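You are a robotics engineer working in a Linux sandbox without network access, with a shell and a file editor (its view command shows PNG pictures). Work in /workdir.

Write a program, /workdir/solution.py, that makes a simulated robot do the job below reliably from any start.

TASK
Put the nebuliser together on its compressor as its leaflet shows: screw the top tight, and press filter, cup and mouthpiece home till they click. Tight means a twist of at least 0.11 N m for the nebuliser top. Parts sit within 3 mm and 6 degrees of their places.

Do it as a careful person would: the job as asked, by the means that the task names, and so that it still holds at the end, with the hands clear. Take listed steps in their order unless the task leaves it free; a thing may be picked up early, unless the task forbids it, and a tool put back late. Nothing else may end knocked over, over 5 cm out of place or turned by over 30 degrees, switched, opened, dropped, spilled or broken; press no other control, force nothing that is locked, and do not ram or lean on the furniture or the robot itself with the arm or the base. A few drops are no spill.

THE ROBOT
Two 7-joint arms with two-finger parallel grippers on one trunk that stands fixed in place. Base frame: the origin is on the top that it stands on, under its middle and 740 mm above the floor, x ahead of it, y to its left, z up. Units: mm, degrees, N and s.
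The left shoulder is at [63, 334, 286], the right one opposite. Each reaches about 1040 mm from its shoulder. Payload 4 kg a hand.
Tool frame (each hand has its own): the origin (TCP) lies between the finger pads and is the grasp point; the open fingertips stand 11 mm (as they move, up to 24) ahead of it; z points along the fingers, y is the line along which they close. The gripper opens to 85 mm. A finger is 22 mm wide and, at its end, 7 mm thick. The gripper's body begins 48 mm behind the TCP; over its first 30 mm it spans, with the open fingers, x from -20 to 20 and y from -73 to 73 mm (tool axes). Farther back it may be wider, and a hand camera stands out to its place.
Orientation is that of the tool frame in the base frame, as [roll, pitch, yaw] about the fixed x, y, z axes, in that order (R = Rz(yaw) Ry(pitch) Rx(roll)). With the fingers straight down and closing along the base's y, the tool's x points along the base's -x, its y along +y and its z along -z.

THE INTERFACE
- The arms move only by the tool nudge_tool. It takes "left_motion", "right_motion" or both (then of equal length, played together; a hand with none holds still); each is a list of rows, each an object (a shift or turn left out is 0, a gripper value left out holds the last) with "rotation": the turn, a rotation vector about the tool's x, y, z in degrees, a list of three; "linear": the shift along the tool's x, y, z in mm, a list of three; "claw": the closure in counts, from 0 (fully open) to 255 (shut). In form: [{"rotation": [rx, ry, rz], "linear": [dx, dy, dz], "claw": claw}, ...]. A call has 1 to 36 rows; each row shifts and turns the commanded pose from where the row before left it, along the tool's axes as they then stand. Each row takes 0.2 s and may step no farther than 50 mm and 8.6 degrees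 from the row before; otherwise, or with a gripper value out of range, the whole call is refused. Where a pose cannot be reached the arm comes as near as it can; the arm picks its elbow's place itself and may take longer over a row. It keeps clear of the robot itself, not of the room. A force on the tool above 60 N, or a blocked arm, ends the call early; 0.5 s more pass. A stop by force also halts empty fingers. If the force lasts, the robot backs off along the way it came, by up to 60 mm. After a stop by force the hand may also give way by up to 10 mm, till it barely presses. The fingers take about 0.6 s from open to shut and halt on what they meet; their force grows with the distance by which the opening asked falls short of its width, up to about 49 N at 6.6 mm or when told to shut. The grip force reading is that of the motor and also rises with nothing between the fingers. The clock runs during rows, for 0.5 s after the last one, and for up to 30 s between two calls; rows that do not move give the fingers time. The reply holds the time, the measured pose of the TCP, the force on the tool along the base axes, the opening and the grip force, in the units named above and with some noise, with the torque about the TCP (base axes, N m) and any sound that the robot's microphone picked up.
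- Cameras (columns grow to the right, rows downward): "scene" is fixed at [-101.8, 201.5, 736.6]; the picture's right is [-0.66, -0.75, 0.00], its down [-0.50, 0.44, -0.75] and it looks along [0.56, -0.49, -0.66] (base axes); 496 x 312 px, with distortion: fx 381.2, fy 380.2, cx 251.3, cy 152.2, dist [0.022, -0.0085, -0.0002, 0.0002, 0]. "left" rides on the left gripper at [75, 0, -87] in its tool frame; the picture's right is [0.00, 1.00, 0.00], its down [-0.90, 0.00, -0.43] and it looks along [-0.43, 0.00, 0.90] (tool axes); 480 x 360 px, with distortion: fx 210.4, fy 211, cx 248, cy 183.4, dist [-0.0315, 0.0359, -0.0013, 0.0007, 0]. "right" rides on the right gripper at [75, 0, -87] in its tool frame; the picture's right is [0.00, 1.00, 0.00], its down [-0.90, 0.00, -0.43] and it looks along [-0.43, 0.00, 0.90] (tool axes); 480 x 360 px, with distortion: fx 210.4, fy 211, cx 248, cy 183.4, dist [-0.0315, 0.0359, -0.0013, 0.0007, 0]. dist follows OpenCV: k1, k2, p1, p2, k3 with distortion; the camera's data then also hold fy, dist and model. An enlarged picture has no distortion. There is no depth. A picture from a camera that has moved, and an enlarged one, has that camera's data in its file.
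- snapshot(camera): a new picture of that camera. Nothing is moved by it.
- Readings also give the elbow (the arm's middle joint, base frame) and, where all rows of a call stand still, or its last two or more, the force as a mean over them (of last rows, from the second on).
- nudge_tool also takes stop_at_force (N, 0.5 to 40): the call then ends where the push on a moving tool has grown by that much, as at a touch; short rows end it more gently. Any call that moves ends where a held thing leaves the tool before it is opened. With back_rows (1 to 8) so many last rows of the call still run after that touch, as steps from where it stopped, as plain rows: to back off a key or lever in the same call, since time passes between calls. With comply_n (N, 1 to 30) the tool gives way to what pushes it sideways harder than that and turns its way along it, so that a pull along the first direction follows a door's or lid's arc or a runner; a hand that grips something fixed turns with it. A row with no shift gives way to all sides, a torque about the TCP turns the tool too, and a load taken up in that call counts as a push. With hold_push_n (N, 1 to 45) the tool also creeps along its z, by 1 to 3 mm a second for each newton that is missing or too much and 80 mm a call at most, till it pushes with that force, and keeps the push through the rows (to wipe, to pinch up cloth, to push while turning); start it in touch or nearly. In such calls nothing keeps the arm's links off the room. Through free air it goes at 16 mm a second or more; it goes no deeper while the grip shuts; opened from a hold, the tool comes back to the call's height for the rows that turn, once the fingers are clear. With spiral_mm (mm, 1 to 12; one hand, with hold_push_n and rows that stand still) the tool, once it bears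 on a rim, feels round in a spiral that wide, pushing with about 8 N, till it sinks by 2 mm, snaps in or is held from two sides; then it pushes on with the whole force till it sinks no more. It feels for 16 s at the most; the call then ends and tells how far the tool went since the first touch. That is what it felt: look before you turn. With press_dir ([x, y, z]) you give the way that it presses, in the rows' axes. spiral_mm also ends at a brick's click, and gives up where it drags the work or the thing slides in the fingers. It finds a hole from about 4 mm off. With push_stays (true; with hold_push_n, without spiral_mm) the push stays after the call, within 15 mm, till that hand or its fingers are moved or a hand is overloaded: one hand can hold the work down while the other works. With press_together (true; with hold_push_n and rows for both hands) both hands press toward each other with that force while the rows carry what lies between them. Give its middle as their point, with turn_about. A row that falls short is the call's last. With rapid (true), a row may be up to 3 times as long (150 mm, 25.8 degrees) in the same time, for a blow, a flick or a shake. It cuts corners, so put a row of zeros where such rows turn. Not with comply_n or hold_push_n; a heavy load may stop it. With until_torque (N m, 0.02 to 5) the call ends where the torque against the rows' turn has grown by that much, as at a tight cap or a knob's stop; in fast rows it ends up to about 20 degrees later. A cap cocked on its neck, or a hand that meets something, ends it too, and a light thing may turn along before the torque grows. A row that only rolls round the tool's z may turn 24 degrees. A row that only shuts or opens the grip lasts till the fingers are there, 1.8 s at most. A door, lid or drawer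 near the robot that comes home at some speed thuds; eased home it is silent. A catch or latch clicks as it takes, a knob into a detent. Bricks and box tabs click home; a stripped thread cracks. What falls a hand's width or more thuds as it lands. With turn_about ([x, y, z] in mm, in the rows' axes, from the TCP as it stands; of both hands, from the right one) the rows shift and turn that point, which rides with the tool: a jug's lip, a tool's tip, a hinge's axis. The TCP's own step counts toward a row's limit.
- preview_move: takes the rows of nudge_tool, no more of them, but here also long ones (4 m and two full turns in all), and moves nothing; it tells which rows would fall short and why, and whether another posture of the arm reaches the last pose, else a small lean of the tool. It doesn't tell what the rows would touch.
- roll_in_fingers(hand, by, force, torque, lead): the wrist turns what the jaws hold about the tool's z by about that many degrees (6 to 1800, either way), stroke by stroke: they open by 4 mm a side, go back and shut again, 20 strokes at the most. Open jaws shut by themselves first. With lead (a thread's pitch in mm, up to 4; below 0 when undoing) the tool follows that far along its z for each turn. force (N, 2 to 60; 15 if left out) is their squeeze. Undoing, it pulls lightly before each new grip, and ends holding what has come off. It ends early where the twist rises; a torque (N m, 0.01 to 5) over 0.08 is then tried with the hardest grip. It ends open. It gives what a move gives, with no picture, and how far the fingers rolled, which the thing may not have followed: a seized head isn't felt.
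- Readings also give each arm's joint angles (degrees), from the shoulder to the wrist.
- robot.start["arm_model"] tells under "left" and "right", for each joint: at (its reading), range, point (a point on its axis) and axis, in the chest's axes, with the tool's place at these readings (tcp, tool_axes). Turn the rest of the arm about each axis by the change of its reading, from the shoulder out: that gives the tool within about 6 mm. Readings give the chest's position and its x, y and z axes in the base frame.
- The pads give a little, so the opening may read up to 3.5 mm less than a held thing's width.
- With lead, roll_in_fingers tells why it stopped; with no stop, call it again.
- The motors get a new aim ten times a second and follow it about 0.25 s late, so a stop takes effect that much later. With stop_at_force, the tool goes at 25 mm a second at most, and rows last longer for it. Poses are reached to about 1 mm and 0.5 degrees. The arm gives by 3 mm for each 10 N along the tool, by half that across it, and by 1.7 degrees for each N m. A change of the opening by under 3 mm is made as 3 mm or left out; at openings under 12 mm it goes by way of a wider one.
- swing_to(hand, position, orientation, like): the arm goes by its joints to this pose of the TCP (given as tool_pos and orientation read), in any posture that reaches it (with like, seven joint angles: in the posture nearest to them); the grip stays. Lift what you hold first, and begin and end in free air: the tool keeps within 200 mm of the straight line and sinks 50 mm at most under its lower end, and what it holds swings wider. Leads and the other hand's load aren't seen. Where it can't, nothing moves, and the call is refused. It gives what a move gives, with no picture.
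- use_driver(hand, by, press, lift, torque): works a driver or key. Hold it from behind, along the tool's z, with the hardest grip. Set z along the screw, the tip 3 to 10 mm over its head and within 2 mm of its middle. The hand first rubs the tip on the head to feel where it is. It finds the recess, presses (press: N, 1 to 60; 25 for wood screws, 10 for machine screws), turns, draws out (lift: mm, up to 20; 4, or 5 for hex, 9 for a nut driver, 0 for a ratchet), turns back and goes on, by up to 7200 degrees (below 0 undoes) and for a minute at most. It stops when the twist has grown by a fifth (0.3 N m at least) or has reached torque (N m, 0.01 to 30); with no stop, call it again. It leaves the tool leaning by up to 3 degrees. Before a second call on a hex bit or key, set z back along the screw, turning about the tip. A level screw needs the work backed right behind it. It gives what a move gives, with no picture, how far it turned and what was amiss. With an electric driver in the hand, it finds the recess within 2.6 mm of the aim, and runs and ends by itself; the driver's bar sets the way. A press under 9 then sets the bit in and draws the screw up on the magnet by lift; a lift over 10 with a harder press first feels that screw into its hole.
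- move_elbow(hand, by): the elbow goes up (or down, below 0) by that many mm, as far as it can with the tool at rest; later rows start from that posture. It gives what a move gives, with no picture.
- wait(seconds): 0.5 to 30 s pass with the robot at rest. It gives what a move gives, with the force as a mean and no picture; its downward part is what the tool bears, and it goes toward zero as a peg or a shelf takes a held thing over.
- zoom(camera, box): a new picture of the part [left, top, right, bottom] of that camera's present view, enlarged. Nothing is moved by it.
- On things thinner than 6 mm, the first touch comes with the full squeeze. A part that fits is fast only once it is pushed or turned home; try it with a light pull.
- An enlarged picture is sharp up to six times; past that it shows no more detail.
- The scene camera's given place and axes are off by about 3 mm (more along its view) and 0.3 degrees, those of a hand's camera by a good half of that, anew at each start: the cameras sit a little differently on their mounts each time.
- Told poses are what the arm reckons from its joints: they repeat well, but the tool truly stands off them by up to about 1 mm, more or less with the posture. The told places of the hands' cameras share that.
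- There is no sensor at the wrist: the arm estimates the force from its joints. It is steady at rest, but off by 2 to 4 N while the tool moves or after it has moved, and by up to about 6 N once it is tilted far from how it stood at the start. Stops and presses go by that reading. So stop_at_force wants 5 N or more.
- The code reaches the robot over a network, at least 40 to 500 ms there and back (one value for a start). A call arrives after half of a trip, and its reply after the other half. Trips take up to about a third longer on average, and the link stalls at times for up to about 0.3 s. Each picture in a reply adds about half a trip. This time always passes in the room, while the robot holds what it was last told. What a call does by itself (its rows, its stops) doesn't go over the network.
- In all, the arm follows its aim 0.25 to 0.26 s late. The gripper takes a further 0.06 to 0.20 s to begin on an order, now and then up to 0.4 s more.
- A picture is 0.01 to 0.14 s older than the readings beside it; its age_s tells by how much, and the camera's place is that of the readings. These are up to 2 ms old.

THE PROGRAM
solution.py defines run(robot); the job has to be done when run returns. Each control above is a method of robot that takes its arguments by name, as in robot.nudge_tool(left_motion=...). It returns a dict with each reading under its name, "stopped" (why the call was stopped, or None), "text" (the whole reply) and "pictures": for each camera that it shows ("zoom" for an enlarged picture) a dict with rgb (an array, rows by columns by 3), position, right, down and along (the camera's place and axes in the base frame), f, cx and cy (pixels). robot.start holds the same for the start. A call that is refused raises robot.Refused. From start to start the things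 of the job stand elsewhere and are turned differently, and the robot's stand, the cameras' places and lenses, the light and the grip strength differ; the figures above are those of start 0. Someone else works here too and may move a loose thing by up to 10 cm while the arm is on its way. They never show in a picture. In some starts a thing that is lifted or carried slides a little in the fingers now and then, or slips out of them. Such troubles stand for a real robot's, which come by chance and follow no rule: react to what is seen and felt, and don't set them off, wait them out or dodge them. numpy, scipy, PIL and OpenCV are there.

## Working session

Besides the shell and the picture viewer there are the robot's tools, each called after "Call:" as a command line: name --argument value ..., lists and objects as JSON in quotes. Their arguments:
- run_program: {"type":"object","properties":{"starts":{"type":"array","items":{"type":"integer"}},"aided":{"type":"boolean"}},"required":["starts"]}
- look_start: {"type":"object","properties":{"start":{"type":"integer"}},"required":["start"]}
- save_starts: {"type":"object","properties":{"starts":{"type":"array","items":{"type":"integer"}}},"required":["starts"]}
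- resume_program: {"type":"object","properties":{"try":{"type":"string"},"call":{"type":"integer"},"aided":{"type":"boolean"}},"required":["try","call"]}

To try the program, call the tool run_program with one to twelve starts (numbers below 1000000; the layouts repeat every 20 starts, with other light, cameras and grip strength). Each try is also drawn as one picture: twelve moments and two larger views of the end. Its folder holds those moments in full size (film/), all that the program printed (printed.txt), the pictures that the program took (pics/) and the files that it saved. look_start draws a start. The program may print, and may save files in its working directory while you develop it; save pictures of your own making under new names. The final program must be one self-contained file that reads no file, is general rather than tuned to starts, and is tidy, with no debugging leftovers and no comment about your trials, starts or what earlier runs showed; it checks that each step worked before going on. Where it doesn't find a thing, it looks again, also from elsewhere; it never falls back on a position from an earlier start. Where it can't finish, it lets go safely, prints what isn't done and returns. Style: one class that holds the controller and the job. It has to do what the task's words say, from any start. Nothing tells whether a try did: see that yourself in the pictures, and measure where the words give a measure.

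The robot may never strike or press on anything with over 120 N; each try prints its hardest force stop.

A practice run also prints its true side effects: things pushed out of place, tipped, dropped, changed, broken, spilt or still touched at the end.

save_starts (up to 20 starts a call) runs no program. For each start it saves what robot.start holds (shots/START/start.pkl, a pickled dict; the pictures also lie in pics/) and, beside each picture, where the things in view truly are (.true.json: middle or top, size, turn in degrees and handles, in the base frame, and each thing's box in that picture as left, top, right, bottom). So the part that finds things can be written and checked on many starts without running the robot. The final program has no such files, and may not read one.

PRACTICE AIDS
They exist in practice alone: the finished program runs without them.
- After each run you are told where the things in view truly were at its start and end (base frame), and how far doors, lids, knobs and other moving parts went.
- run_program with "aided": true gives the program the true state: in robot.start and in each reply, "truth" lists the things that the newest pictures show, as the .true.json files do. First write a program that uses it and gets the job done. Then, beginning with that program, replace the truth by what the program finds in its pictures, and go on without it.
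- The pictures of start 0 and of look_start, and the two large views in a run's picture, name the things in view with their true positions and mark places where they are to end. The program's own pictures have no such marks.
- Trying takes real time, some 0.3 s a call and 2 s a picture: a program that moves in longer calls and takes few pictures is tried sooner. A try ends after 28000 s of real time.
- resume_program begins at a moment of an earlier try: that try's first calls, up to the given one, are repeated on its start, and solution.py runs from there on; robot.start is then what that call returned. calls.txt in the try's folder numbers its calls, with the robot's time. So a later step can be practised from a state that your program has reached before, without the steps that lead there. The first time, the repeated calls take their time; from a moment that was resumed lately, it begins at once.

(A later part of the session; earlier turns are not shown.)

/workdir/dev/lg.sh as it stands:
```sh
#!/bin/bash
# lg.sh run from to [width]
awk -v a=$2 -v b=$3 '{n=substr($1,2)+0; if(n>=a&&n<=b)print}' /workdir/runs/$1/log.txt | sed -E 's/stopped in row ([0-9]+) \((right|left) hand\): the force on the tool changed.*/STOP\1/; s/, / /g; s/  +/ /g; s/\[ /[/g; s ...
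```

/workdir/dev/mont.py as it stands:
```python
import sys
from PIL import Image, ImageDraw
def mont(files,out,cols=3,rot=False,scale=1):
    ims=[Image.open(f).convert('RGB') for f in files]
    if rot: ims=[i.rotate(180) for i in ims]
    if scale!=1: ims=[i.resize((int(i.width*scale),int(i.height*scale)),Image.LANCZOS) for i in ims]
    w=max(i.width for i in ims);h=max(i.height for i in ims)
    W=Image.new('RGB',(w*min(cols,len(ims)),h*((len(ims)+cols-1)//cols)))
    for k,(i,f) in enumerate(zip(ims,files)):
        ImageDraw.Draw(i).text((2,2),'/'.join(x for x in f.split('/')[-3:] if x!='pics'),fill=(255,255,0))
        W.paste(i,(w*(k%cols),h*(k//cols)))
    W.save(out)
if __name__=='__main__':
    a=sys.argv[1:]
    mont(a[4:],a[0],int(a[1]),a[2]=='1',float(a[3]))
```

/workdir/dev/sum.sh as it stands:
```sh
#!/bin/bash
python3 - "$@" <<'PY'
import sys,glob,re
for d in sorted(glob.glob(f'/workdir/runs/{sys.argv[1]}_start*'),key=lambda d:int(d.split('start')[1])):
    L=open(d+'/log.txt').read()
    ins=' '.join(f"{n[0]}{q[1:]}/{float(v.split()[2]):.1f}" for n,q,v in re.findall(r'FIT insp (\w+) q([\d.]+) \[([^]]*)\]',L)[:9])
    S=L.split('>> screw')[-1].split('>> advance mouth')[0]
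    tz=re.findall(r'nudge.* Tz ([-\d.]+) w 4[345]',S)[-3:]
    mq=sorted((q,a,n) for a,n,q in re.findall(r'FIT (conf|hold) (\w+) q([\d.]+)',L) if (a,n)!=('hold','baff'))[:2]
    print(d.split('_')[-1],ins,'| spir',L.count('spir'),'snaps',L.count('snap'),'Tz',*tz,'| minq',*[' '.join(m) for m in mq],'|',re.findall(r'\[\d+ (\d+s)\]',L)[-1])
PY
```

Call:
run_program --starts '[11,12,13,14,15,16,17,18,19,40]' --aided true

```text
start 11: the program ran to its end; ended at 923 s after 652 calls; force stops 0; side effects: none; picture: runs/027_start11/film.png
truly, at the start (base frame, mm): nebuliser compressor middle [414.0, -80.0, 46.0], turned 71.0 degrees; green baffle middle [459.0, -230.0, 28.0], turned 137.0 degrees; yellow air filter middle [381.0, -275.0, 11.0], turned 106.0 degrees; medicine cup middle [145.0, -127.0, 19.0], turned -4.0 degrees; nebuliser top middle [277.0, -182.0, 23.0], turned 54.0 degrees; white mouthpiece middle [172.0, -232.0, 13.0], turned 106.0 degrees; nebuliser leaflet middle [621.0, -162.0, 133.0], turned -92.0 degrees; yellow pot lid middle [400.0, 107.0, 6.0], turned -65.0 degrees; teal pot lid middle [469.0, 183.0, 6.0], turned -54.0 degrees; blue pot lid middle [323.0, 108.0, 6.0], turned -87.0 degrees; red pot lid middle [398.0, 182.0, 6.0], turned -76.0 degrees; purple pot lid middle [322.0, 181.0, 6.0], turned -98.0 degrees; orange pot lid middle [254.0, 109.0, 6.0], turned -109.0 degrees
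truly, at the end (base frame, mm): nebuliser compressor middle [413.0, -80.0, 46.0], turned 71.0 degrees; green baffle middle [409.0, -117.0, 126.0], turned -167.0 degrees; yellow air filter middle [443.0, -44.0, 89.0], turned 132.0 degrees; medicine cup middle [409.0, -116.0, 107.0], turned -51.0 degrees; nebuliser top middle [409.0, -116.0, 147.0], turned -170.0 degrees; white mouthpiece middle [355.0, -323.0, 18.0], turned -61.0 degrees; nebuliser leaflet middle [621.0, -162.0, 133.0], turned -92.0 degrees; carousel base middle [358.0, 340.0, 41.0], turned -90.0 degrees; carousel leaflet middle [627.0, 380.0, 133.0], turned -90.0 degrees; yellow pot lid middle [400.0, 107.0, 6.0], turned -65.0 degrees; purple pot lid middle [322.0, 181.0, 6.0], turned -98.0 degrees; red pot lid middle [398.0, 182.0, 6.0], turned -76.0 degrees; blue pot lid middle [323.0, 108.0, 6.0], turned -87.0 degrees; green pot lid middle [256.0, 180.0, 6.0], turned -120.0 degrees
(cup) (cup) [314] Setback: the mouthpiece has slipped out of the hand.
(mou) (mou) (mou) (mou) (mou) (mou) (mou) (mou) (mou) (mou) (mou) (mou) (mou) (mou) (mou) Not done: mouthpiece.

start 12: the program ran to its end; ended at 638 s after 388 calls; force stops 0; side effects: none; picture: runs/027_start12/film.png
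truly, at the start (base frame, mm): nebuliser compressor middle [256.0, -78.0, 46.0], turned 4.0 degrees; green baffle middle [263.0, 33.0, 28.0], turned 56.0 degrees; yellow air filter middle [106.0, -176.0, 11.0], turned -85.0 degrees; medicine cup middle [169.0, -243.0, 19.0], turned -13.0 degrees; nebuliser top middle [106.0, -111.0, 23.0], turned -132.0 degrees; white mouthpiece middle [338.0, -252.0, 13.0], turned 170.0 degrees; nebuliser leaflet middle [520.0, -140.0, 133.0], turned -86.0 degrees; teal pot lid middle [369.0, 183.0, 6.0], turned -54.0 degrees; yellow pot lid middle [300.0, 107.0, 6.0], turned -65.0 degrees; red pot lid middle [298.0, 182.0, 6.0], turned -76.0 degrees
truly, at the end (base frame, mm): nebuliser compressor middle [256.0, -78.0, 46.0], turned 1.0 degrees; yellow air filter middle [301.0, -93.0, 89.0], turned -113.0 degrees; medicine cup middle [221.0, -87.0, 107.0], turned 1.0 degrees; nebuliser top middle [221.0, -87.0, 147.0], turned 20.0 degrees; white mouthpiece middle [221.0, -101.0, 169.0], turned 1.0 degrees; nebuliser leaflet middle [520.0, -140.0, 133.0], turned -86.0 degrees; carousel leaflet middle [527.0, 380.0, 133.0], turned -90.0 degrees; carousel base middle [258.0, 340.0, 41.0], turned -90.0 degrees; red pot lid middle [298.0, 182.0, 6.0], turned -76.0 degrees; teal pot lid middle [369.0, 183.0, 6.0], turned -54.0 degrees; yellow pot lid middle [300.0, 107.0, 6.0], turned -65.0 degrees
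[27] Setback: the filter is no longer where it was.
(cup) (cup) (mou) [325] Setback: the right arm was stopped on its way.
[327] Setback: the right arm was stopped on its way.
[329] Setback: the right arm was stopped on its way.
[331] Setback: the right arm was stopped on its way.
[333] Setback: the right arm was stopped on its way.
[335] Setback: the right arm was stopped on its way.
[337] Setback: the right arm was stopped on its way.
[339] Setback: the right arm was stopped on its way.
[341] Setback: the right arm was stopped on its way.
[343] Setback: the right arm was stopped on its way.
The nebuliser is put together.

start 13: the program ran to its end; ended at 555 s after 360 calls; force stops 0; side effects: none; picture: runs/027_start13/film.png
truly, at the start (base frame, mm): nebuliser compressor middle [408.0, -230.0, 46.0], turned 98.0 degrees; green baffle middle [296.0, -199.0, 28.0], turned -32.0 degrees; yellow air filter middle [441.0, -19.0, 11.0], turned -70.0 degrees; medicine cup middle [198.0, -339.0, 19.0], turned 163.0 degrees; nebuliser top middle [189.0, -118.0, 23.0], turned -91.0 degrees; white mouthpiece middle [278.0, -13.0, 13.0], turned -8.0 degrees; nebuliser leaflet middle [616.0, -133.0, 133.0], turned -91.0 degrees; yellow pot lid middle [400.0, 107.0, 6.0], turned -65.0 degrees; teal pot lid middle [469.0, 183.0, 6.0], turned -54.0 degrees; red pot lid middle [398.0, 182.0, 6.0], turned -76.0 degrees; blue pot lid middle [323.0, 108.0, 6.0], turned -87.0 degrees; purple pot lid middle [322.0, 181.0, 6.0], turned -98.0 degrees; carousel leaflet middle [627.0, 380.0, 133.0], turned -90.0 degrees; orange pot lid middle [254.0, 109.0, 6.0], turned -109.0 degrees; green pot lid middle [256.0, 180.0, 6.0], turned -120.0 degrees
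truly, at the end (base frame, mm): nebuliser compressor middle [408.0, -230.0, 46.0], turned 96.0 degrees; yellow air filter middle [420.0, -184.0, 89.0], turned -79.0 degrees; medicine cup middle [420.0, -265.0, 107.0], turned 96.0 degrees; nebuliser top middle [420.0, -265.0, 147.0], turned 35.0 degrees; white mouthpiece middle [434.0, -263.0, 171.0], turned 95.0 degrees; nebuliser leaflet middle [616.0, -133.0, 133.0], turned -91.0 degrees; carousel base middle [358.0, 340.0, 41.0], turned -90.0 degrees; carousel leaflet middle [627.0, 380.0, 133.0], turned -90.0 degrees; yellow pot lid middle [400.0, 107.0, 6.0], turned -65.0 degrees; purple pot lid middle [322.0, 181.0, 6.0], turned -98.0 degrees; red pot lid middle [398.0, 182.0, 6.0], turned -76.0 degrees; blue pot lid middle [323.0, 108.0, 6.0], turned -87.0 degrees; green pot lid middle [256.0, 180.0, 6.0], turned -120.0 degrees
(cup) (mou) (mou) The nebuliser is put together.

start 14: the program ran to its end; ended at 661 s after 395 calls; force stops 0; side effects: none; picture: runs/027_start14/film.png
truly, at the start (base frame, mm): nebuliser compressor middle [409.0, -113.0, 46.0], turned 175.0 degrees; green baffle middle [190.0, -378.0, 28.0], turned -103.0 degrees; yellow air filter middle [340.0, -402.0, 11.0], turned 154.0 degrees; medicine cup middle [234.0, -243.0, 19.0], turned 37.0 degrees; nebuliser top middle [399.0, -268.0, 23.0], turned 30.0 degrees; white mouthpiece middle [241.0, -123.0, 13.0], turned 13.0 degrees; yellow pot lid middle [400.0, 7.0, 6.0], turned -65.0 degrees; teal pot lid middle [469.0, 83.0, 6.0], turned -54.0 degrees; red pot lid middle [398.0, 82.0, 6.0], turned -76.0 degrees; blue pot lid middle [323.0, 8.0, 6.0], turned -87.0 degrees; nebuliser leaflet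 middle [611.0, -229.0, 133.0], turned -89.0 degrees; purple pot lid middle [322.0, 81.0, 6.0], turned -98.0 degrees; orange pot lid middle [254.0, 9.0, 6.0], turned -109.0 degrees; green pot lid middle [256.0, 80.0, 6.0], turned -120.0 degrees; carousel leaflet middle [627.0, 280.0, 133.0], turned -90.0 degrees
truly, at the end (base frame, mm): nebuliser compressor middle [409.0, -113.0, 46.0], turned 175.0 degrees; yellow air filter middle [366.0, -93.0, 89.0], turned -150.0 degrees; medicine cup middle [445.0, -108.0, 107.0], turned -5.0 degrees; nebuliser top middle [445.0, -108.0, 147.0], turned -139.0 degrees; white mouthpiece middle [447.0, -94.0, 170.0], turned 175.0 degrees; nebuliser leaflet middle [611.0, -229.0, 133.0], turned -89.0 degrees; yellow pot lid middle [400.0, 7.0, 6.0], turned -65.0 degrees; blue pot lid middle [323.0, 8.0, 6.0], turned -87.0 degrees; orange pot lid middle [254.0, 9.0, 6.0], turned -109.0 degrees; carousel base middle [358.0, 240.0, 41.0], turned -90.0 degrees; red pot lid middle [398.0, 82.0, 6.0], turned -76.0 degrees; teal pot lid middle [469.0, 83.0, 6.0], turned -54.0 degrees; purple pot lid middle [322.0, 81.0, 6.0], turned -98.0 degrees; carousel leaflet middle [627.0, 280.0, 133.0], turned -90.0 degrees; green pot lid middle [256.0, 80.0, 6.0], turned -120.0 degrees
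(cup) (cup) [135] Setback: the cup is no longer where it was.
(mou) (mou) The nebuliser is put together.

start 15: the program ran to its end; ended at 643 s after 397 calls; force stops 0; side effects: none; picture: runs/027_start15/film.png
truly, at the start (base frame, mm): nebuliser compressor middle [297.0, -281.0, 46.0], turned -89.0 degrees; green baffle middle [328.0, -160.0, 28.0], turned 16.0 degrees; yellow air filter middle [367.0, -28.0, 11.0], turned -140.0 degrees; medicine cup middle [99.0, -90.0, 19.0], turned -14.0 degrees; nebuliser top middle [240.0, -6.0, 23.0], turned 100.0 degrees; white mouthpiece middle [194.0, -149.0, 13.0], turned 146.0 degrees; nebuliser leaflet middle [512.0, -117.0, 133.0], turned -92.0 degrees; teal pot lid middle [369.0, 183.0, 6.0], turned -54.0 degrees; yellow pot lid middle [300.0, 107.0, 6.0], turned -65.0 degrees; red pot lid middle [298.0, 182.0, 6.0], turned -76.0 degrees
truly, at the end (base frame, mm): nebuliser compressor middle [294.0, -281.0, 46.0], turned -94.0 degrees; yellow air filter middle [276.0, -324.0, 89.0], turned -174.0 degrees; medicine cup middle [289.0, -245.0, 107.0], turned 85.0 degrees; nebuliser top middle [289.0, -245.0, 147.0], turned -128.0 degrees; white mouthpiece middle [275.0, -244.0, 169.0], turned -93.0 degrees; nebuliser leaflet middle [512.0, -117.0, 133.0], turned -92.0 degrees; carousel leaflet middle [527.0, 380.0, 133.0], turned -90.0 degrees; carousel base middle [258.0, 340.0, 41.0], turned -90.0 degrees; red pot lid middle [298.0, 182.0, 6.0], turned -76.0 degrees; teal pot lid middle [369.0, 183.0, 6.0], turned -54.0 degrees; yellow pot lid middle [300.0, 107.0, 6.0], turned -65.0 degrees
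(hands changed)
(hands changed)
(cup) (cup) (mou) The nebuliser is put together.

start 16: the program ran to its end; ended at 1053 s after 701 calls; force stops 0; side effects: none; picture: runs/027_start16/film.png
truly, at the start (base frame, mm): nebuliser compressor middle [419.0, -142.0, 46.0], turned -51.0 degrees; green baffle middle [279.0, -338.0, 28.0], turned -28.0 degrees; yellow air filter middle [292.0, -283.0, 11.0], turned 76.0 degrees; medicine cup middle [168.0, -350.0, 19.0], turned -19.0 degrees; nebuliser top middle [435.0, -325.0, 23.0], turned -114.0 degrees; white mouthpiece middle [227.0, -124.0, 13.0], turned -101.0 degrees; nebuliser leaflet middle [627.0, -260.0, 133.0], turned -90.0 degrees; yellow pot lid middle [400.0, 7.0, 6.0], turned -65.0 degrees; teal pot lid middle [469.0, 83.0, 6.0], turned -54.0 degrees; red pot lid middle [398.0, 82.0, 6.0], turned -76.0 degrees; blue pot lid middle [323.0, 8.0, 6.0], turned -87.0 degrees; purple pot lid middle [322.0, 81.0, 6.0], turned -98.0 degrees; carousel leaflet middle [627.0, 280.0, 133.0], turned -90.0 degrees; orange pot lid middle [254.0, 9.0, 6.0], turned -109.0 degrees; green pot lid middle [256.0, 80.0, 6.0], turned -120.0 degrees; carousel base middle [358.0, 240.0, 41.0], turned -90.0 degrees
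truly, at the end (base frame, mm): nebuliser compressor middle [419.0, -142.0, 46.0], turned -51.0 degrees; green baffle middle [390.0, -119.0, 126.0], turned 11.0 degrees; yellow air filter middle [434.0, -186.0, 89.0], turned 56.0 degrees; medicine cup middle [390.0, -119.0, 107.0], turned -50.0 degrees; nebuliser top middle [390.0, -119.0, 147.0], turned 135.0 degrees; white mouthpiece middle [345.0, -320.0, 18.0], turned 90.0 degrees; nebuliser leaflet middle [627.0, -260.0, 133.0], turned -90.0 degrees; yellow pot lid middle [400.0, 7.0, 6.0], turned -65.0 degrees; blue pot lid middle [323.0, 8.0, 6.0], turned -87.0 degrees; orange pot lid middle [254.0, 9.0, 6.0], turned -109.0 degrees; carousel base middle [358.0, 240.0, 41.0], turned -90.0 degrees; red pot lid middle [398.0, 82.0, 6.0], turned -76.0 degrees; teal pot lid middle [469.0, 83.0, 6.0], turned -54.0 degrees; purple pot lid middle [322.0, 81.0, 6.0], turned -98.0 degrees; carousel leaflet middle [627.0, 280.0, 133.0], turned -90.0 degrees; green pot lid middle [256.0, 80.0, 6.0], turned -120.0 degrees
(cup) (cup) (mou) (mou) [366] Setback: the mouthpiece doesn't sit in its place.
(mou) (mou) [444] Setback: the mouthpiece doesn't sit in its place.
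(mou) (mou) [521] Setback: the mouthpiece doesn't sit in its place.
(mou) (mou) (mou) (mou) [651] Setback: the mouthpiece doesn't sit in its place.
(mou) (mou) Not done: mouthpiece.

start 17: the program ran to its end; ended at 508 s after 373 calls; force stops 0; side effects: none; picture: runs/027_start17/film.png
truly, at the start (base frame, mm): nebuliser compressor middle [340.0, -98.0, 46.0], turned -92.0 degrees; green baffle middle [192.0, 8.0, 28.0], turned 51.0 degrees; yellow air filter middle [187.0, -91.0, 11.0], turned -3.0 degrees; medicine cup middle [212.0, -255.0, 19.0], turned 32.0 degrees; nebuliser top middle [236.0, -336.0, 23.0], turned -29.0 degrees; white mouthpiece middle [63.0, -230.0, 13.0], turned 156.0 degrees; nebuliser leaflet middle [523.0, -165.0, 133.0], turned -88.0 degrees; yellow pot lid middle [300.0, 107.0, 6.0], turned -65.0 degrees; teal pot lid middle [369.0, 183.0, 6.0], turned -54.0 degrees
truly, at the end (base frame, mm): nebuliser compressor middle [335.0, -96.0, 46.0], turned -90.0 degrees; yellow air filter middle [320.0, -140.0, 89.0], turned -9.0 degrees; medicine cup middle [327.0, -60.0, 107.0], turned -30.0 degrees; nebuliser top middle [327.0, -60.0, 147.0], turned -163.0 degrees; white mouthpiece middle [313.0, -60.0, 171.0], turned -89.0 degrees; nebuliser leaflet middle [523.0, -165.0, 133.0], turned -88.0 degrees; carousel leaflet middle [527.0, 380.0, 133.0], turned -90.0 degrees; carousel base middle [258.0, 340.0, 41.0], turned -90.0 degrees; red pot lid middle [298.0, 182.0, 6.0], turned -76.0 degrees; teal pot lid middle [369.0, 183.0, 6.0], turned -54.0 degrees; yellow pot lid middle [300.0, 107.0, 6.0], turned -65.0 degrees
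(cup) (cup) (mou) The nebuliser is put together.

start 18: the program ran to its end; ended at 1680 s after 1177 calls; force stops 0; side effects: none; picture: runs/027_start18/film.png
truly, at the start (base frame, mm): nebuliser compressor middle [367.0, -307.0, 46.0], turned -52.0 degrees; green baffle middle [258.0, -36.0, 28.0], turned 42.0 degrees; yellow air filter middle [213.0, -249.0, 11.0], turned 133.0 degrees; medicine cup middle [179.0, -8.0, 19.0], turned -37.0 degrees; nebuliser top middle [112.0, -127.0, 23.0], turned 134.0 degrees; white mouthpiece middle [359.0, -107.0, 13.0], turned 41.0 degrees; yellow pot lid middle [350.0, 57.0, 6.0], turned -65.0 degrees; nebuliser leaflet middle [577.0, -220.0, 133.0], turned -90.0 degrees; blue pot lid middle [273.0, 58.0, 6.0], turned -87.0 degrees; red pot lid middle [348.0, 132.0, 6.0], turned -76.0 degrees; orange pot lid middle [204.0, 59.0, 6.0], turned -109.0 degrees; teal pot lid middle [419.0, 133.0, 6.0], turned -54.0 degrees; purple pot lid middle [272.0, 131.0, 6.0], turned -98.0 degrees; green pot lid middle [206.0, 130.0, 6.0], turned -120.0 degrees
truly, at the end (base frame, mm): nebuliser compressor middle [366.0, -308.0, 46.0], turned -55.0 degrees; green baffle middle [339.0, -284.0, 126.0], turned -13.0 degrees; yellow air filter middle [378.0, -354.0, 89.0], turned 48.0 degrees; medicine cup middle [339.0, -283.0, 107.0], turned 64.0 degrees; nebuliser top middle [339.0, -283.0, 147.0], turned -117.0 degrees; white mouthpiece middle [366.0, -78.0, 15.0], turned 150.0 degrees; nebuliser leaflet middle [577.0, -220.0, 133.0], turned -90.0 degrees; carousel leaflet middle [577.0, 330.0, 133.0], turned -90.0 degrees; carousel base middle [308.0, 290.0, 41.0], turned -90.0 degrees; yellow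 pot lid middle [350.0, 57.0, 6.0], turned -65.0 degrees; blue pot lid middle [273.0, 58.0, 6.0], turned -87.0 degrees; orange pot lid middle [204.0, 59.0, 6.0], turned -109.0 degrees
(cup) (cup) (mou) [377] Setback: the mouthpiece doesn't sit in its place.
[434] Setback: the mouthpiece doesn't sit in its place.
[491] Setback: the mouthpiece doesn't sit in its place.
[548] Setback: the mouthpiece doesn't sit in its place.
[605] Setback: the mouthpiece doesn't sit in its place.
[662] Setback: the mouthpiece doesn't sit in its place.
[719] Setback: the mouthpiece doesn't sit in its place.
[776] Setback: the mouthpiece doesn't sit in its place.
[833] Setback: the mouthpiece doesn't sit in its place.
[890] Setback: the mouthpiece doesn't sit in its place.
[947] Setback: the mouthpiece doesn't sit in its place.
[1004] Setback: the mouthpiece doesn't sit in its place.
[1061] Setback: the mouthpiece doesn't sit in its place.
[1118] Setback: the mouthpiece doesn't sit in its place.
[1175] Setback: the mouthpiece doesn't sit in its place.
Not done: mouthpiece.

start 19: the program ran to its end; ended at 562 s after 383 calls; force stops 0; side effects: none; picture: runs/027_start19/film.png
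truly, at the start (base frame, mm): nebuliser compressor middle [418.0, -66.0, 46.0], turned -4.0 degrees; green baffle middle [191.0, -224.0, 28.0], turned -95.0 degrees; yellow air filter middle [357.0, -262.0, 11.0], turned -33.0 degrees; medicine cup middle [224.0, -80.0, 19.0], turned -167.0 degrees; nebuliser top middle [337.0, -196.0, 23.0], turned -34.0 degrees; white mouthpiece middle [361.0, -360.0, 13.0], turned -137.0 degrees; nebuliser leaflet middle [620.0, -95.0, 133.0], turned -90.0 degrees; yellow pot lid middle [400.0, 107.0, 6.0], turned -65.0 degrees; blue pot lid middle [323.0, 108.0, 6.0], turned -87.0 degrees; teal pot lid middle [469.0, 183.0, 6.0], turned -54.0 degrees; red pot lid middle [398.0, 182.0, 6.0], turned -76.0 degrees; orange pot lid middle [254.0, 109.0, 6.0], turned -109.0 degrees; purple pot lid middle [322.0, 181.0, 6.0], turned -98.0 degrees
truly, at the end (base frame, mm): nebuliser compressor middle [418.0, -66.0, 46.0], turned -4.0 degrees; yellow air filter middle [461.0, -85.0, 89.0], turned 23.0 degrees; medicine cup middle [382.0, -72.0, 107.0], turned -65.0 degrees; nebuliser top middle [382.0, -72.0, 147.0], turned 142.0 degrees; white mouthpiece middle [380.0, -86.0, 169.0], turned -6.0 degrees; nebuliser leaflet middle [620.0, -95.0, 133.0], turned -90.0 degrees; carousel base middle [358.0, 340.0, 41.0], turned -90.0 degrees; carousel leaflet middle [627.0, 380.0, 133.0], turned -90.0 degrees; yellow pot lid middle [400.0, 107.0, 6.0], turned -65.0 degrees; purple pot lid middle [322.0, 181.0, 6.0], turned -98.0 degrees; red pot lid middle [398.0, 182.0, 6.0], turned -76.0 degrees; blue pot lid middle [323.0, 108.0, 6.0], turned -87.0 degrees; green pot lid middle [256.0, 180.0, 6.0], turned -120.0 degrees
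(cup) (mou) (mou) The nebuliser is put together.

start 40: the program ran to its end; ended at 528 s after 362 calls; force stops 0; side effects: none; picture: runs/027_start40/film.png
truly, at the start (base frame, mm): nebuliser compressor middle [290.0, -84.0, 46.0], turned 175.0 degrees; green baffle middle [149.0, -197.0, 28.0], turned -155.0 degrees; yellow air filter middle [387.0, -247.0, 11.0], turned 34.0 degrees; medicine cup middle [245.0, -399.0, 19.0], turned 28.0 degrees; nebuliser top middle [296.0, -324.0, 23.0], turned -173.0 degrees; white mouthpiece middle [311.0, -236.0, 13.0], turned 115.0 degrees; nebuliser leaflet middle [560.0, -161.0, 133.0], turned -95.0 degrees; yellow pot lid middle [350.0, 57.0, 6.0], turned -65.0 degrees; teal pot lid middle [419.0, 133.0, 6.0], turned -54.0 degrees; red pot lid middle [348.0, 132.0, 6.0], turned -76.0 degrees; blue pot lid middle [273.0, 58.0, 6.0], turned -87.0 degrees; purple pot lid middle [272.0, 131.0, 6.0], turned -98.0 degrees; carousel leaflet middle [577.0, 330.0, 133.0], turned -90.0 degrees
truly, at the end (base frame, mm): nebuliser compressor middle [290.0, -84.0, 46.0], turned 175.0 degrees; yellow air filter middle [248.0, -64.0, 89.0], turned 74.0 degrees; medicine cup middle [327.0, -79.0, 107.0], turned 115.0 degrees; nebuliser top middle [327.0, -79.0, 147.0], turned 16.0 degrees; white mouthpiece middle [328.0, -65.0, 169.0], turned 175.0 degrees; nebuliser leaflet middle [560.0, -161.0, 133.0], turned -95.0 degrees; carousel leaflet middle [577.0, 330.0, 133.0], turned -90.0 degrees; carousel base middle [308.0, 290.0, 41.0], turned -90.0 degrees; yellow pot lid middle [350.0, 57.0, 6.0], turned -65.0 degrees; blue pot lid middle [273.0, 58.0, 6.0], turned -87.0 degrees
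(cup) (mou) (mou) The nebuliser is put together.
```

```bash
cd /workdir && dev/sum.sh 027 | cut -c1-190; echo; dev/lg.sh 027_start18 358 378 160; echo; dev/lg.sh 027_start16 352 367 160; echo; dev/lg.sh 027_start12 318 329 240
```

```text
start11 f.83/2.5 c.92/1.7 b.84/2.1 t.91/4.5 t.91/-0.2 | spir 0 snaps 2 Tz 0.26 1.12 0.81 | minq 0.50 conf mout 0.50 conf mout | 923s
start12 f.77/1.7 c.90/1.4 b.87/1.8 t.91/4.7 t.92/0.1 m.91/11.9 | spir 0 snaps 3 Tz -0.17 0.62 0.6 | minq 0.65 conf mout 0.65 hold filt | 638s
start13 f.84/2.6 c.91/1.8 b.87/2.6 t.93/4.7 t.92/0.3 m.74/5.6 | spir 1 snaps 3 Tz 0.1 0.85 0.96 | minq 0.68 conf comp 0.68 conf comp | 555s
start14 f.80/2.8 c.94/1.1 b.73/0.2 t.93/4.5 t.93/0.2 m.90/5.3 | spir 0 snaps 3 Tz 0.3 1.05 0.88 | minq 0.61 conf mout 0.68 conf cup | 661s
start15 f.76/1.9 c.95/1.2 b.87/1.1 t.91/4.8 t.92/0.3 m.86/11.4 | spir 1 snaps 3 Tz 0.17 0.82 0.73 | minq 0.71 conf comp 0.73 conf filt | 643s
start16 f.71/1.5 c.95/2.1 b.86/2.8 t.92/5.4 t.91/0.3 m.56/11.0 m.54/12.4 m.54/12.4 m.56/13.3 | spir 0 snaps 2 Tz 0.18 0.78 0.66 | minq 0.64 conf mout 0.64 conf mout | 1053s
start17 f.80/2.6 c.92/1.9 b.92/3.0 t.91/5.2 t.92/0.8 m.88/11.7 | spir 1 snaps 3 Tz 0.13 0.61 0.91 | minq 0.57 conf cup 0.58 conf cup | 508s
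start18 f.75/2.0 c.95/1.4 b.92/2.9 t.93/5.2 t.92/0.4 m.54/6.9 m.53/7.4 m.54/8.9 m.44/8.6 | spir 0 snaps 2 Tz 0.34 0.97 1.21 | minq 0.67 hold filt 0.74 hold cup | 1680s
start19 f.83/2.7 c.96/1.9 b.71/0.5 t.93/4.9 t.92/-0.0 m.90/6.0 | spir 0 snaps 3 Tz 0.05 0.7 0.6 | minq 0.66 conf mout 0.68 hold mout | 562s
start40 f.80/1.9 c.94/1.1 b.85/-0.3 t.92/4.3 t.91/-0.1 m.85/11.2 | spir 0 snaps 3 Tz 0.27 0.86 1.38 | minq 0.64 conf comp 0.66 conf comp | 528s

[359] FIT conf comp q0.86 [-0.6 0.1 -0. ] [0. 0. -0.1] err [0.1 -1.2 -0.1] tilt 0/0
[360] ID mouthpiece q0.61 [359.8 -87.9 22.2] tilt 90
[361] ID mouthpiece q0.50 [254.6 -481.2 22.2] tilt 90
[362] ID mouthpiece q0.41 [403.6 -340.9 100.2] tilt 90
[363] ID mouthpiece q0.40 [105.3 -489.4 13.9] tilt 90
[364] ID mouthpiece q0.47 [53.1 -481.2 22.2] tilt 90
[365] ID mouthpiece q0.41 [1.3 -481.3 22.2] tilt 90
[366] swing [169.3 -130.0 260.1] [179.8 0.1 59.9] F [-0.8 2.3 0.3] Tz 0.22 w 69.8 0.0 
[368] FIT conf comp q0.87 [0.3 0.3 -0. ] [0. 0. -0.] err [0.3 -0.9 -0.1] tilt 0/0
[369] ID mouthpiece q0.29 [490.2 -336.5 22.2] tilt 90
[370] ID mouthpiece q0.65 [358.4 -90. 22.2] tilt 90
[371] ID mouthpiece q0.62 [69.6 -494.9 13.9] tilt 90
[372] ID mouthpiece q0.64 [358.3 -90. 22.2] tilt 90
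[373] ID mouthpiece q0.57 [361.7 -82.2 23.9] tilt 51
[374] ID mouthpiece q0.64 [358.4 -90. 22.2] tilt 90
[374] >> press mouthpiece
[375] swing [339.1 -283.9 281.0] [180.0 0.2 9.2] F [-0.1 1.3 -0.5] Tz 0.09 w 69.8 0.0 
[376] FIT conf comp q0.94 [-0.2 -0.2 0. ] [0. 0. -0.] err [0.1 -1.1 -0. ] tilt 0/0
[377] FIT inspect mout q0.54 [27.5 6.5 -7.1] [-26.8 15.3 136. ] err [-0.6 -205.7 161.2] tilt 24/39
[377] FIT insp mout q0.54 [27.5 6.5 6.9] [-26.8 15.3 136. ] err [-0.6 -205.7 161.2] tilt 24/39
[377] !! the mouthpiece doesn't sit in its place
[377] >> back_off
[378] nudge [339.0 -283.8 281.0] [-180.0 0.2 9.3] F [0.2 1.4 -0.6] Tz 0.09 w 69.8 0.0 
[378] >> advance mouthpiece
[378] >> survey

[352] swing [347.0 -314.7 121.1] [180.0 -0.1 14.4] F [0.4 -0.4 -1.3] Tz -0.03 w 28.4 30.3 
[353] swing [390.8 -117.6 239.6] [179.9 0.2 23.1] F [0.4 0.2 -0.5] Tz 0.11 w 28.4 30.8 
[354] FIT conf comp q0.95 [-0.2 -0.1 -0. ] [-0. 0. -0.1] err [-0.3 0.3 0. ] tilt 0/0
[355] FIT hold mout q0.70 [-0.1 -0.7 -0.2] [-0. 0. 0.1] err [-0.3 0.8 -0.2] tilt 0/0 yaw 0.6
[356] nudge stop [391.0 -117.2 208.5] [179.9 0.2 23.1] F [-0.1 0.5 0.0] Tz 0.06 w 28.4 30.9 
[357] FIT conf comp q0.95 [0.1 -0.1 0. ] [-0. -0. 0.] err [-0.2 0.1 0.1] tilt 0/0
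[358] FIT hold mout q0.71 [0. 0.2 0.4] [0.2 -0. -0.2] err [-0.1 0.4 0. ] tilt 0/0 yaw 0.4
[359] nudge stop [391.5 -117.5 198.3] [179.9 0.2 23.1] F [1.5 0.7 -0.7] Tz 0.02 w 28.4 30.4 ['STOP9
[360] FIT conf comp q0.94 [-0. 0. 0.] [-0. -0. -0.] err [-0.2 0.2 0.1] tilt 0/0
[361] FIT hold mout q0.75 [0.1 0.1 0.1] [-0. 0. -0.] err [-0.5 0.2 -0.1] tilt 0/0 yaw 0.4
[362] nudge [391.6 -117.5 198.3] [179.9 0.2 23.1] F [1.8 0.9 -1.5] Tz 0.01 w 41.6 0.0 ['heard: thud']
[363] nudge [391.5 -117.6 268.8] [179.9 0.2 23.1] F [0.3 2.1 -1.6] Tz 0.01 w 41.6 0.0 
[363] >> press mouthpiece
[364] swing [390.2 -118.4 281.3] [179.9 0.1 32.5] F [0.7 0.6 -2.2] Tz -0.04 w 41.6 0.0 
[365] FIT conf comp q0.86 [0.2 0.1 -0. ] [0. 0. 0.1] err [-0. 0.2 0.1] tilt 0/0
[366] FIT inspect mout q0.56 [25.1 16.9 -3. ] [-28.6 23.5 166.7] err [55. 190.9 166.4] tilt 25/90
[366] FIT insp mout q0.56 [25.1 16.9 11. ] [-28.6 23.5 166.7] err [55. 190.9 166.4] tilt 25/90
[366] !! the mouthpiece doesn't sit in its place
[366] >> back_off
[367] nudge [390.2 -118.4 281.0] [179.9 0.1 32.4] F [0.7 0.5 -2.2] Tz -0.02 w 41.6 0.1 
[367] >> advance mouthpiece
[367] >> survey

[318] FIT hold mout q0.97 [-0. -0.2 0.4] [-0.1 0.8 -0.1] err [-0.2 0.3 -1.5] tilt 14/12
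[319] nudge stop [340.8 -333.9 41.8] [-179.0 -67.0 119.1] F [-1.2 -0.2 0.0] Tz -0.13 w 56.3 34.9 
[320] nudge stop [340.7 -333.9 32.2] [-179.0 -67.3 119.0] F [-1.6 0.2 1.1] Tz -0.24 w 56.3 34.9 ['STOP9
[321] nudge [340.7 -333.8 32.2] [-179.0 -67.3 119.0] F [-1.6 0.7 0.8] Tz -0.22 w 69.6 0.1 
[322] nudge [373.0 -389.5 59.3] [-179.0 -67.2 119.0] F [-1.2 1.4 -1.0] Tz -0.22 w 69.6 0.1 
[323] ID mouthpiece q0.70 [345.1 -326.6 19.9] tilt 0
[323] >> advance mouthpiece
[323] >> survey
[324] swing [373.4 -389.1 120.6] [-179.0 -67.0 119.1] F [-1.2 0.7 -1.7] Tz -0.24 w 69.6 0.1 
[325] swing [373.9 -369.5 133.0] [-139.6 -47.2 80.3] F [-1.2 -0.9 -0.3] Tz -0.46 w 69.6 0.2 ['the right wrist leant on something up to 43 N' 'hardest press of base trunk or arm so far: 42 N' 'stops so far: 1' 'stopped (right hand): the arm 
[325] !! the right arm was stopped on its way
[325] >> back_off
[326] nudge [373.8 -369.6 132.9] [-139.6 -47.2 80.4] F [-1.0 -1.0 -0.2] Tz -0.42 w 69.6 0.1 ['the right wrist leant on something up to 6 N' 'hardest press of base trunk or arm so far: 42 N' 'stops so far: 1']
[326] >> advance mouthpiece
[326] >> survey
[327] swing [369.4 -369.8 130.5] [-135.2 -42.0 75.0] F [0.4 0.6 -0.6] Tz 0.05 w 69.6 0.0 ['the right wrist leant on something up to 51 N' 'hardest press of base trunk or arm so far: 42 N' 'stops so far: 2' 'stopped (right hand): the arm was
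[327] !! the right arm was stopped on its way
[327] >> back_off
[328] nudge [369.5 -369.7 130.4] [-135.2 -42.0 75.0] F [0.4 0.4 -0.7] Tz 0.03 w 69.6 0.1 ['the right wrist leant on something up to 5 N' 'hardest press of base trunk or arm so far: 42 N' 'stops so far: 2']
[328] >> advance mouthpiece
[328] >> survey
[329] swing [363.1 -370.0 128.6] [-131.0 -35.1 69.4] F [1.6 0.2 -1.1] Tz 0.09 w 69.6 0.2 ['the right wrist leant on something up to 58 N' 'hardest press of base trunk or arm so far: 50 N' 'stops so far: 3' 'stopped (right hand): the arm was
[329] !! the right arm was stopped on its way
[329] >> back_off
```

```bash
cd /workdir && R=runs/027_start16; S=runs/027_start18; dev/lg.sh 027_start18 305 330 140; ls $S | grep -E "m3[0-9]+_mout" | tr '\n' ' '; python3 dev/mont.py view/a.png 4 0 0.8 $R/m358_mout* $R/m361_mout* $R/m360_comp* $R/m365_comp* $(ls $S/m3*_mout_ho* | tail -2) $S/m370_mout* $S/m360_mout*
```

```text
[305] FIT conf mout q0.85 [-0.3 -0.7 -0. ] [-0.1 -0. -0. ] err [0. -1. 0.5] tilt 90/90
[306] nudge stop [381.3 -129.6 57.8] [-175.2 -29.6 128.8] F [-1.2 3.5 1.8] Tz 0.42 w 68.6 0.0 
[307] FIT conf mout q0.89 [0.5 0.1 0. ] [0.3 0. -0. ] err [0.5 -0.9 0.5] tilt 90/90
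[308] nudge stop [368.3 -117.4 27.5] [-175.2 -29.7 129.3] F [-0.8 3.5 1.8] Tz 0.47 w 68.6 0.0 
[309] FIT conf mout q0.83 [-0.4 0.2 -0. ] [0.1 0. -0. ] err [0.1 -0.7 0.5] tilt 90/90
[310] nudge [368.5 -117.5 27.9] [-175.2 -29.7 129.3] F [-0.9 3.2 2.6] Tz 0.46 w 56.6 41.3 
[311] FIT conf mout q0.92 [-0.4 -0.4 0. ] [0.4 0. -0. ] err [0.6 -1.1 0.5] tilt 90/90
[312] nudge stop [369.2 -117.2 62.2] [-175.2 -29.7 129.3] F [-1.2 2.8 0.2] Tz -0.03 w 56.6 41.4 
[313] FIT hold mout q0.86 [0.1 -0.2 0. ] [-0. 0. -0.1] err [0.5 -1. -0.2] tilt 90/90
[313] >> lay_down
[313] >> stopover
[313] -> [352. -104. 4.] tilt 15 cpu 0.5
[314] swing [353.6 -89.8 119.3] [179.3 45.2 149.4] F [0.1 -1.0 -1.5] Tz 0.16 w 56.6 41.4 
[315] swing [353.4 -90.0 72.9] [179.3 45.2 149.5] F [0.3 -0.6 -1.9] Tz 0.14 w 56.6 41.7 
[316] FIT hold mout q0.85 [-0.1 0.3 -0.5] [-0.2 0.4 -0.4] err [0.5 0.1 -0.3] tilt 15/15
[317] nudge stop [353.2 -89.9 46.0] [179.4 44.8 149.9] F [-1.3 -1.8 -0.8] Tz 0.37 w 56.6 41.1 
[318] nudge stop [352.9 -89.4 38.0] [179.5 45.1 149.9] F [-0.8 -1.1 -0.2] Tz 0.27 w 56.6 41.8 ['STOP10
[319] nudge [352.9 -89.4 38.0] [179.5 45.0 149.9] F [-0.6 -1.1 -0.8] Tz 0.27 w 69.8 0.1 
[320] nudge [310.1 -65.3 87.7] [179.5 45.1 149.9] F [-0.4 -1.3 -1.0] Tz 0.12 w 69.8 0.0 
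[321] ID mouthpiece q0.45 [373.9 -97.3 22.2] tilt 90
[321] >> advance mouthpiece
[321] >> survey
[322] swing [400.3 -200.2 320.2] [180.0 0.1 -0.1] F [-0.9 1.2 -0.4] Tz -0.03 w 69.8 0.1 
[324] FIT conf comp q0.90 [0.3 0. 0. ] [-0. 0. -0.] err [0.4 -1.4 -0. ] tilt 0/0
[325] ID mouthpiece q0.60 [359.4 -91.2 22.2] tilt 90
[326] ID mouthpiece q0.38 [452.7 -475.5 22.2] tilt 90
[327] ID mouthpiece q0.30 [31.2 -305.8 13.9] tilt 90
[328] ID mouthpiece q0.37 [450.1 -475.6 22.2] tilt 90
[329] ID mouthpiece q0.41 [326.6 -478.1 13.9] tilt 90
[330] ID mouthpiece q0.50 [341.8 -280.6 100.2] tilt 90
m300_mout_co81.jpg m305_mout_co85.jpg m307_mout_co89.jpg m309_mout_co83.jpg m311_mout_co92.jpg m313_mout_ho86.jpg m316_mout_ho85.jpg m325_mout_id60.jpg m330_mout_id50.jpg m336_mout_id52.jpg m337_mout_id53.jpg m338_mout_id53.jpg m342_mout_id63.jpg m343_mout_id62.jpg m345_mout_id55.jpg m352_mout_id62.jpg m360_mout_id61.jpg m370_mout_id65.jpg m371_mout_id62.jpg m372_mout_id64.jpg m373_mout_id57.jpg m374_mout_id64.jpg m377_mout_in54.jpg m382_mout_id61.jpg m392_mout_id51.jpg m393_mout_id51.jpg m395_mout_id53.jpg m399_mout_id61.jpg 
```

View /workdir/view/a.png

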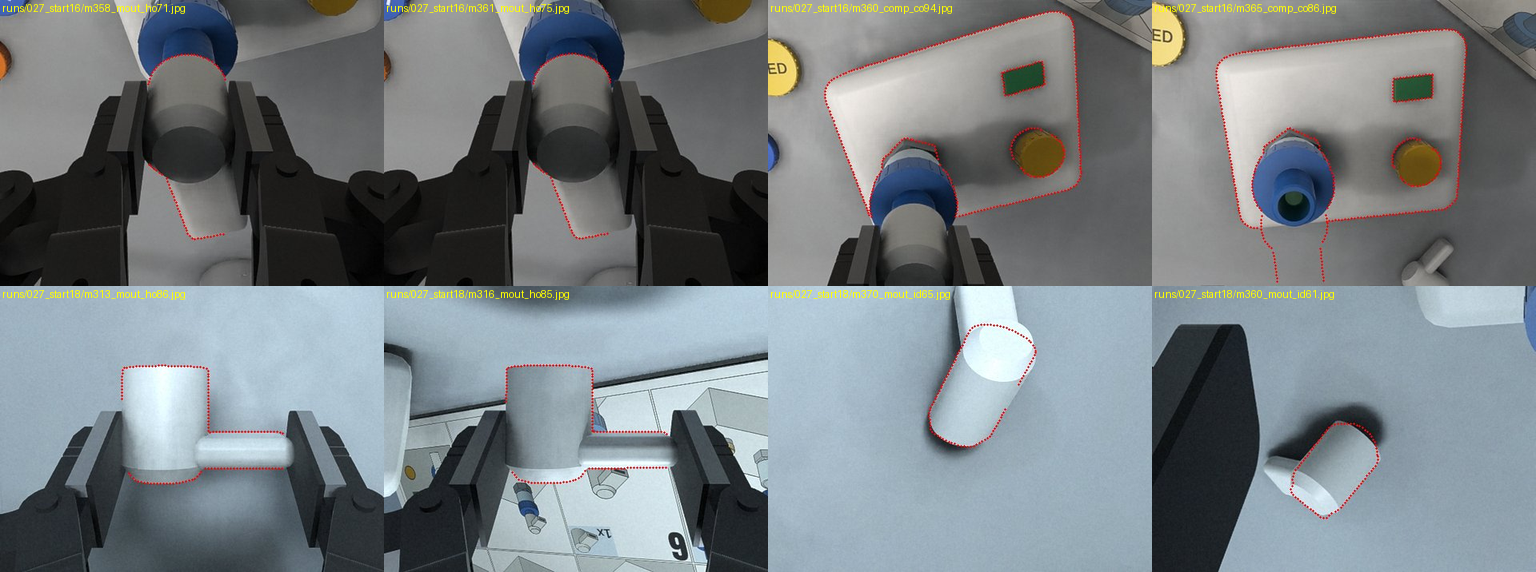

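```bash
cd /workdir && dev/lg.sh 027_start12 329 347 130 | grep swing; ls runs/027_start12/film; cat runs/027_start12/printed.txt | head -3; sed -n 324,327p runs/027_start12/calls.txt; dev/lg.sh 027_start11 334 362 140 | grep -v FIT; dev/lg.sh 027_start40 340 362 120 | grep -v FIT
```

```text
[329] swing [363.1 -370.0 128.6] [-131.0 -35.1 69.4] F [1.6 0.2 -1.1] Tz 0.09 w 69.6 0.2 ['the right wrist leant on something up t
[331] swing [358.3 -371.2 126.3] [-128.9 -29.3 66.1] F [0.0 -0.2 -0.9] Tz -0.21 w 69.6 0.1 ['the right wrist leant on something up
[333] swing [352.9 -370.8 124.7] [-127.1 -22.5 62.5] F [0.5 -0.7 -1.2] Tz -0.01 w 69.6 0.1 ['the right wrist leant on something up
[335] swing [347.2 -371.5 124.3] [-126.1 -16.4 59.6] F [0.2 1.1 -0.6] Tz 0.07 w 69.6 0.0 ['the right wrist leant on something up t
[337] swing [342.9 -372.2 122.9] [-125.9 -10.5 57.2] F [0.5 -0.8 -1.2] Tz -0.05 w 69.6 0.2 ['the right wrist leant on something up
[339] swing [338.8 -371.9 122.4] [-125.9 -5.0 54.8] F [0.2 -1.3 -1.7] Tz -0.17 w 69.6 0.1 ['the right wrist leant on something up 
[341] swing [322.2 -374.3 118.7] [-126.6 1.6 51.9] F [0.8 -0.6 -0.9] Tz 0.03 w 69.6 0.1 ['the right wrist leant on something up to
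[343] swing [328.7 -367.4 128.5] [-130.6 8.2 49.8] F [-0.3 -0.8 -1.2] Tz -0.31 w 69.6 0.0 ['the right wrist leant on something up 
[345] swing [399.9 -200.0 320.1] [179.9 0.1 0.0] F [0.0 -1.5 -1.7] Tz -0.32 w 69.6 0.0 ['the right wrist leant on something up to 
00_0s.png
01_33s.png
02_66s.png
03_97s.png
04_122s.png
05_156s.png
06_201s.png
07_261s.png
08_325s.png
09_429s.png
10_529s.png
11_638s.png
[27] Setback: the filter is no longer where it was.
(cup) (cup) (mou) [325] Setback: the right arm was stopped on its way.
[327] Setback: the right arm was stopped on its way.
324 533.9 s swing_to
325 536.8 s swing_to
326 538.1 s nudge_tool
327 539.9 s swing_to
[334] nudge stop [353.4 -275.9 35.0] [179.9 50.1 -47.5] F [0.6 0.3 0.5] Tz 0.12 w 28.9 34.5 
[335] nudge stop [352.7 -275.7 27.1] [179.9 50.1 -47.5] F [0.8 0.1 1.4] Tz 0.1 w 28.9 34.7 ['STOP9
[336] nudge [352.7 -275.6 27.1] [179.9 50.1 -47.5] F [0.7 0.2 0.6] Tz 0.11 w 41.6 0.1 
[337] nudge [389.2 -315.5 71.7] [179.9 50.1 -47.5] F [0.3 0.6 0.3] Tz 0.15 w 41.6 0.1 
[338] ID mouthpiece q0.65 [339.7 -259. 20. ] tilt 0
[338] >> advance mouthpiece
[338] >> survey
[339] swing [399.9 -199.8 320.4] [179.9 -0.2 0.0] F [0.6 -0.4 0.4] Tz 0.07 w 41.6 0.0 
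[342] ID mouthpiece q0.76 [339.9 -260. 16. ] tilt 180
[342] >> best_grasp mouthpiece
[342] -> lean 50 w 28 cpu 0.1 [-28. 54. -0. 118. -45. 55. -7.]
[342] >> pick mouthpiece
[343] nudge [400.0 -200.0 320.0] [179.9 -0.1 -0.1] F [0.6 -0.6 0.4] Tz 0.07 w 41.6 0.0 
[344] swing [357.2 -330.7 70.9] [179.8 50.1 -78.2] F [0.0 -0.3 0.6] Tz -0.02 w 41.6 0.1 
[346] nudge stop [352.3 -304.8 48.5] [179.9 50.0 -78.1] F [0.4 0.0 0.7] Tz -0.08 w 41.6 0.1 
[348] nudge stop [347.9 -279.2 25.7] [179.9 50.0 -77.6] F [0.7 0.4 1.3] Tz 0.1 w 41.6 0.1 
[350] nudge [348.0 -279.4 25.8] [179.9 50.0 -77.6] F [0.8 0.7 1.3] Tz 0.11 w 28.9 32.5 
[352] nudge stop [347.4 -279.1 61.0] [179.9 49.9 -77.6] F [0.2 0.2 0.4] Tz -0.07 w 28.9 31.7 
[353] >> lay_down
[353] >> stopover
[353] -> [340. -288. 36.] tilt 180 cpu 0.5
[354] swing [336.8 -301.7 61.3] [-180.0 50.0 -105.2] F [0.6 -0.2 0.9] Tz -0.22 w 28.9 32.3 
[356] nudge stop [336.7 -301.4 34.2] [180.0 50.0 -105.1] F [0.6 -0.2 1.6] Tz 0.12 w 28.9 32.2 
[357] nudge stop [337.3 -301.1 25.9] [180.0 50.0 -105.1] F [1.4 -0.6 0.5] Tz 0.2 w 28.9 32.5 ['STOP9
[358] nudge [337.3 -301.1 25.9] [180.0 50.0 -105.1] F [1.5 -0.6 0.4] Tz 0.22 w 41.6 0.0 
[359] nudge [322.4 -353.1 70.4] [180.0 50.0 -105.1] F [1.5 -1.3 -0.4] Tz 0.17 w 41.6 0.0 
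[360] ID mouthpiece q0.71 [340.6 -280.5 16.1] tilt 180
[360] >> advance mouthpiece
[360] >> survey
[361] swing [399.8 -199.5 320.3] [-179.9 -0.2 0.1] F [1.5 0.7 -0.9] Tz -0.18 w 41.6 0.0 
[342] nudge [327.5 -79.7 198.6] [179.9 -0.1 -80.6] F [-0.2 0.6 2.1] Tz 0.25 w 41.6 0.0 
[343] nudge [327.1 -79.3 268.5] [179.9 -0.1 -80.6] F [0.4 0.4 0.3] Tz 0.1 w 41.2 0.1 
[343] >> press mouthpiece
[344] swing [327.0 -78.3 281.1] [179.8 0.2 43.2] F [0.6 -0.1 0.8] Tz -0.03 w 41.6 0.1 
[347] nudge [326.9 -78.3 281.1] [179.9 0.2 43.2] F [0.7 -0.1 0.9] Tz -0.03 w 0.0 20.7 
[348] nudge stop [326.9 -79.0 228.4] [179.9 0.2 43.2] F [0.5 0.2 1.7] Tz 0.1 w 0.0 21.3 
[350] nudge [327.1 -78.7 225.5] [179.9 0.2 43.2] F [0.0 -0.1 1.1] Tz 0.2 w 0.0 21.1 
[351] nudge [327.4 -78.7 223.8] [179.9 0.1 43.2] F [-0.1 -0.9 4.1] Tz 0.3 w 0.0 31.5 
[352] nudge [327.5 -78.6 223.6] [179.8 0.1 43.2] F [-1.1 -1.8 9.7] Tz 0.3 w 0.0 31.1 
[353] nudge [327.2 -78.6 222.6] [179.8 -0.1 43.2] F [-0.5 -1.0 12.9] Tz 0.4 w 0.0 30.6 
[354] nudge [326.9 -79.2 217.7] [179.8 -0.1 43.2] F [0.0 -0.5 8.8] Tz 0.1 w 0.0 30.5 
[355] nudge [326.9 -79.0 217.1] [179.8 -0.1 43.2] F [-0.7 -1.6 14.7] Tz 0.1 w 0.0 31.3 
[356] nudge [326.9 -78.6 216.4] [179.8 -0.1 43.2] F [-1.4 -2.2 18.9] Tz 0.09 w 0.0 31.0 
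[357] nudge [327.0 -79.0 215.9] [179.8 -0.3 43.2] F [-1.7 -1.9 23.5] Tz 0.14 w 0.0 30.7 
[358] nudge [326.9 -79.2 215.1] [179.8 -0.4 43.2] F [-1.9 -2.5 28.9] Tz 0.17 w 0.0 30.9 
[359] nudge [326.7 -79.4 211.1] [179.8 -0.5 43.2] F [-0.1 -0.5 25.5] Tz 0.22 w 0.0 30.8 ['heard: snap']
[360] nudge [326.4 -78.5 216.5] [179.9 0.1 43.2] F [0.4 0.3 0.2] Tz -0.02 w 0.0 21.0 
[361] nudge [326.4 -79.1 281.5] [179.9 0.1 43.2] F [0.9 0.1 0.4] Tz 0.07 w 0.0 20.7 
[362] swing [400.6 -200.2 320.4] [-180.0 0.1 -0.1] F [0.4 1.3 1.2] Tz 0.02 w 0.0 20.9 
```

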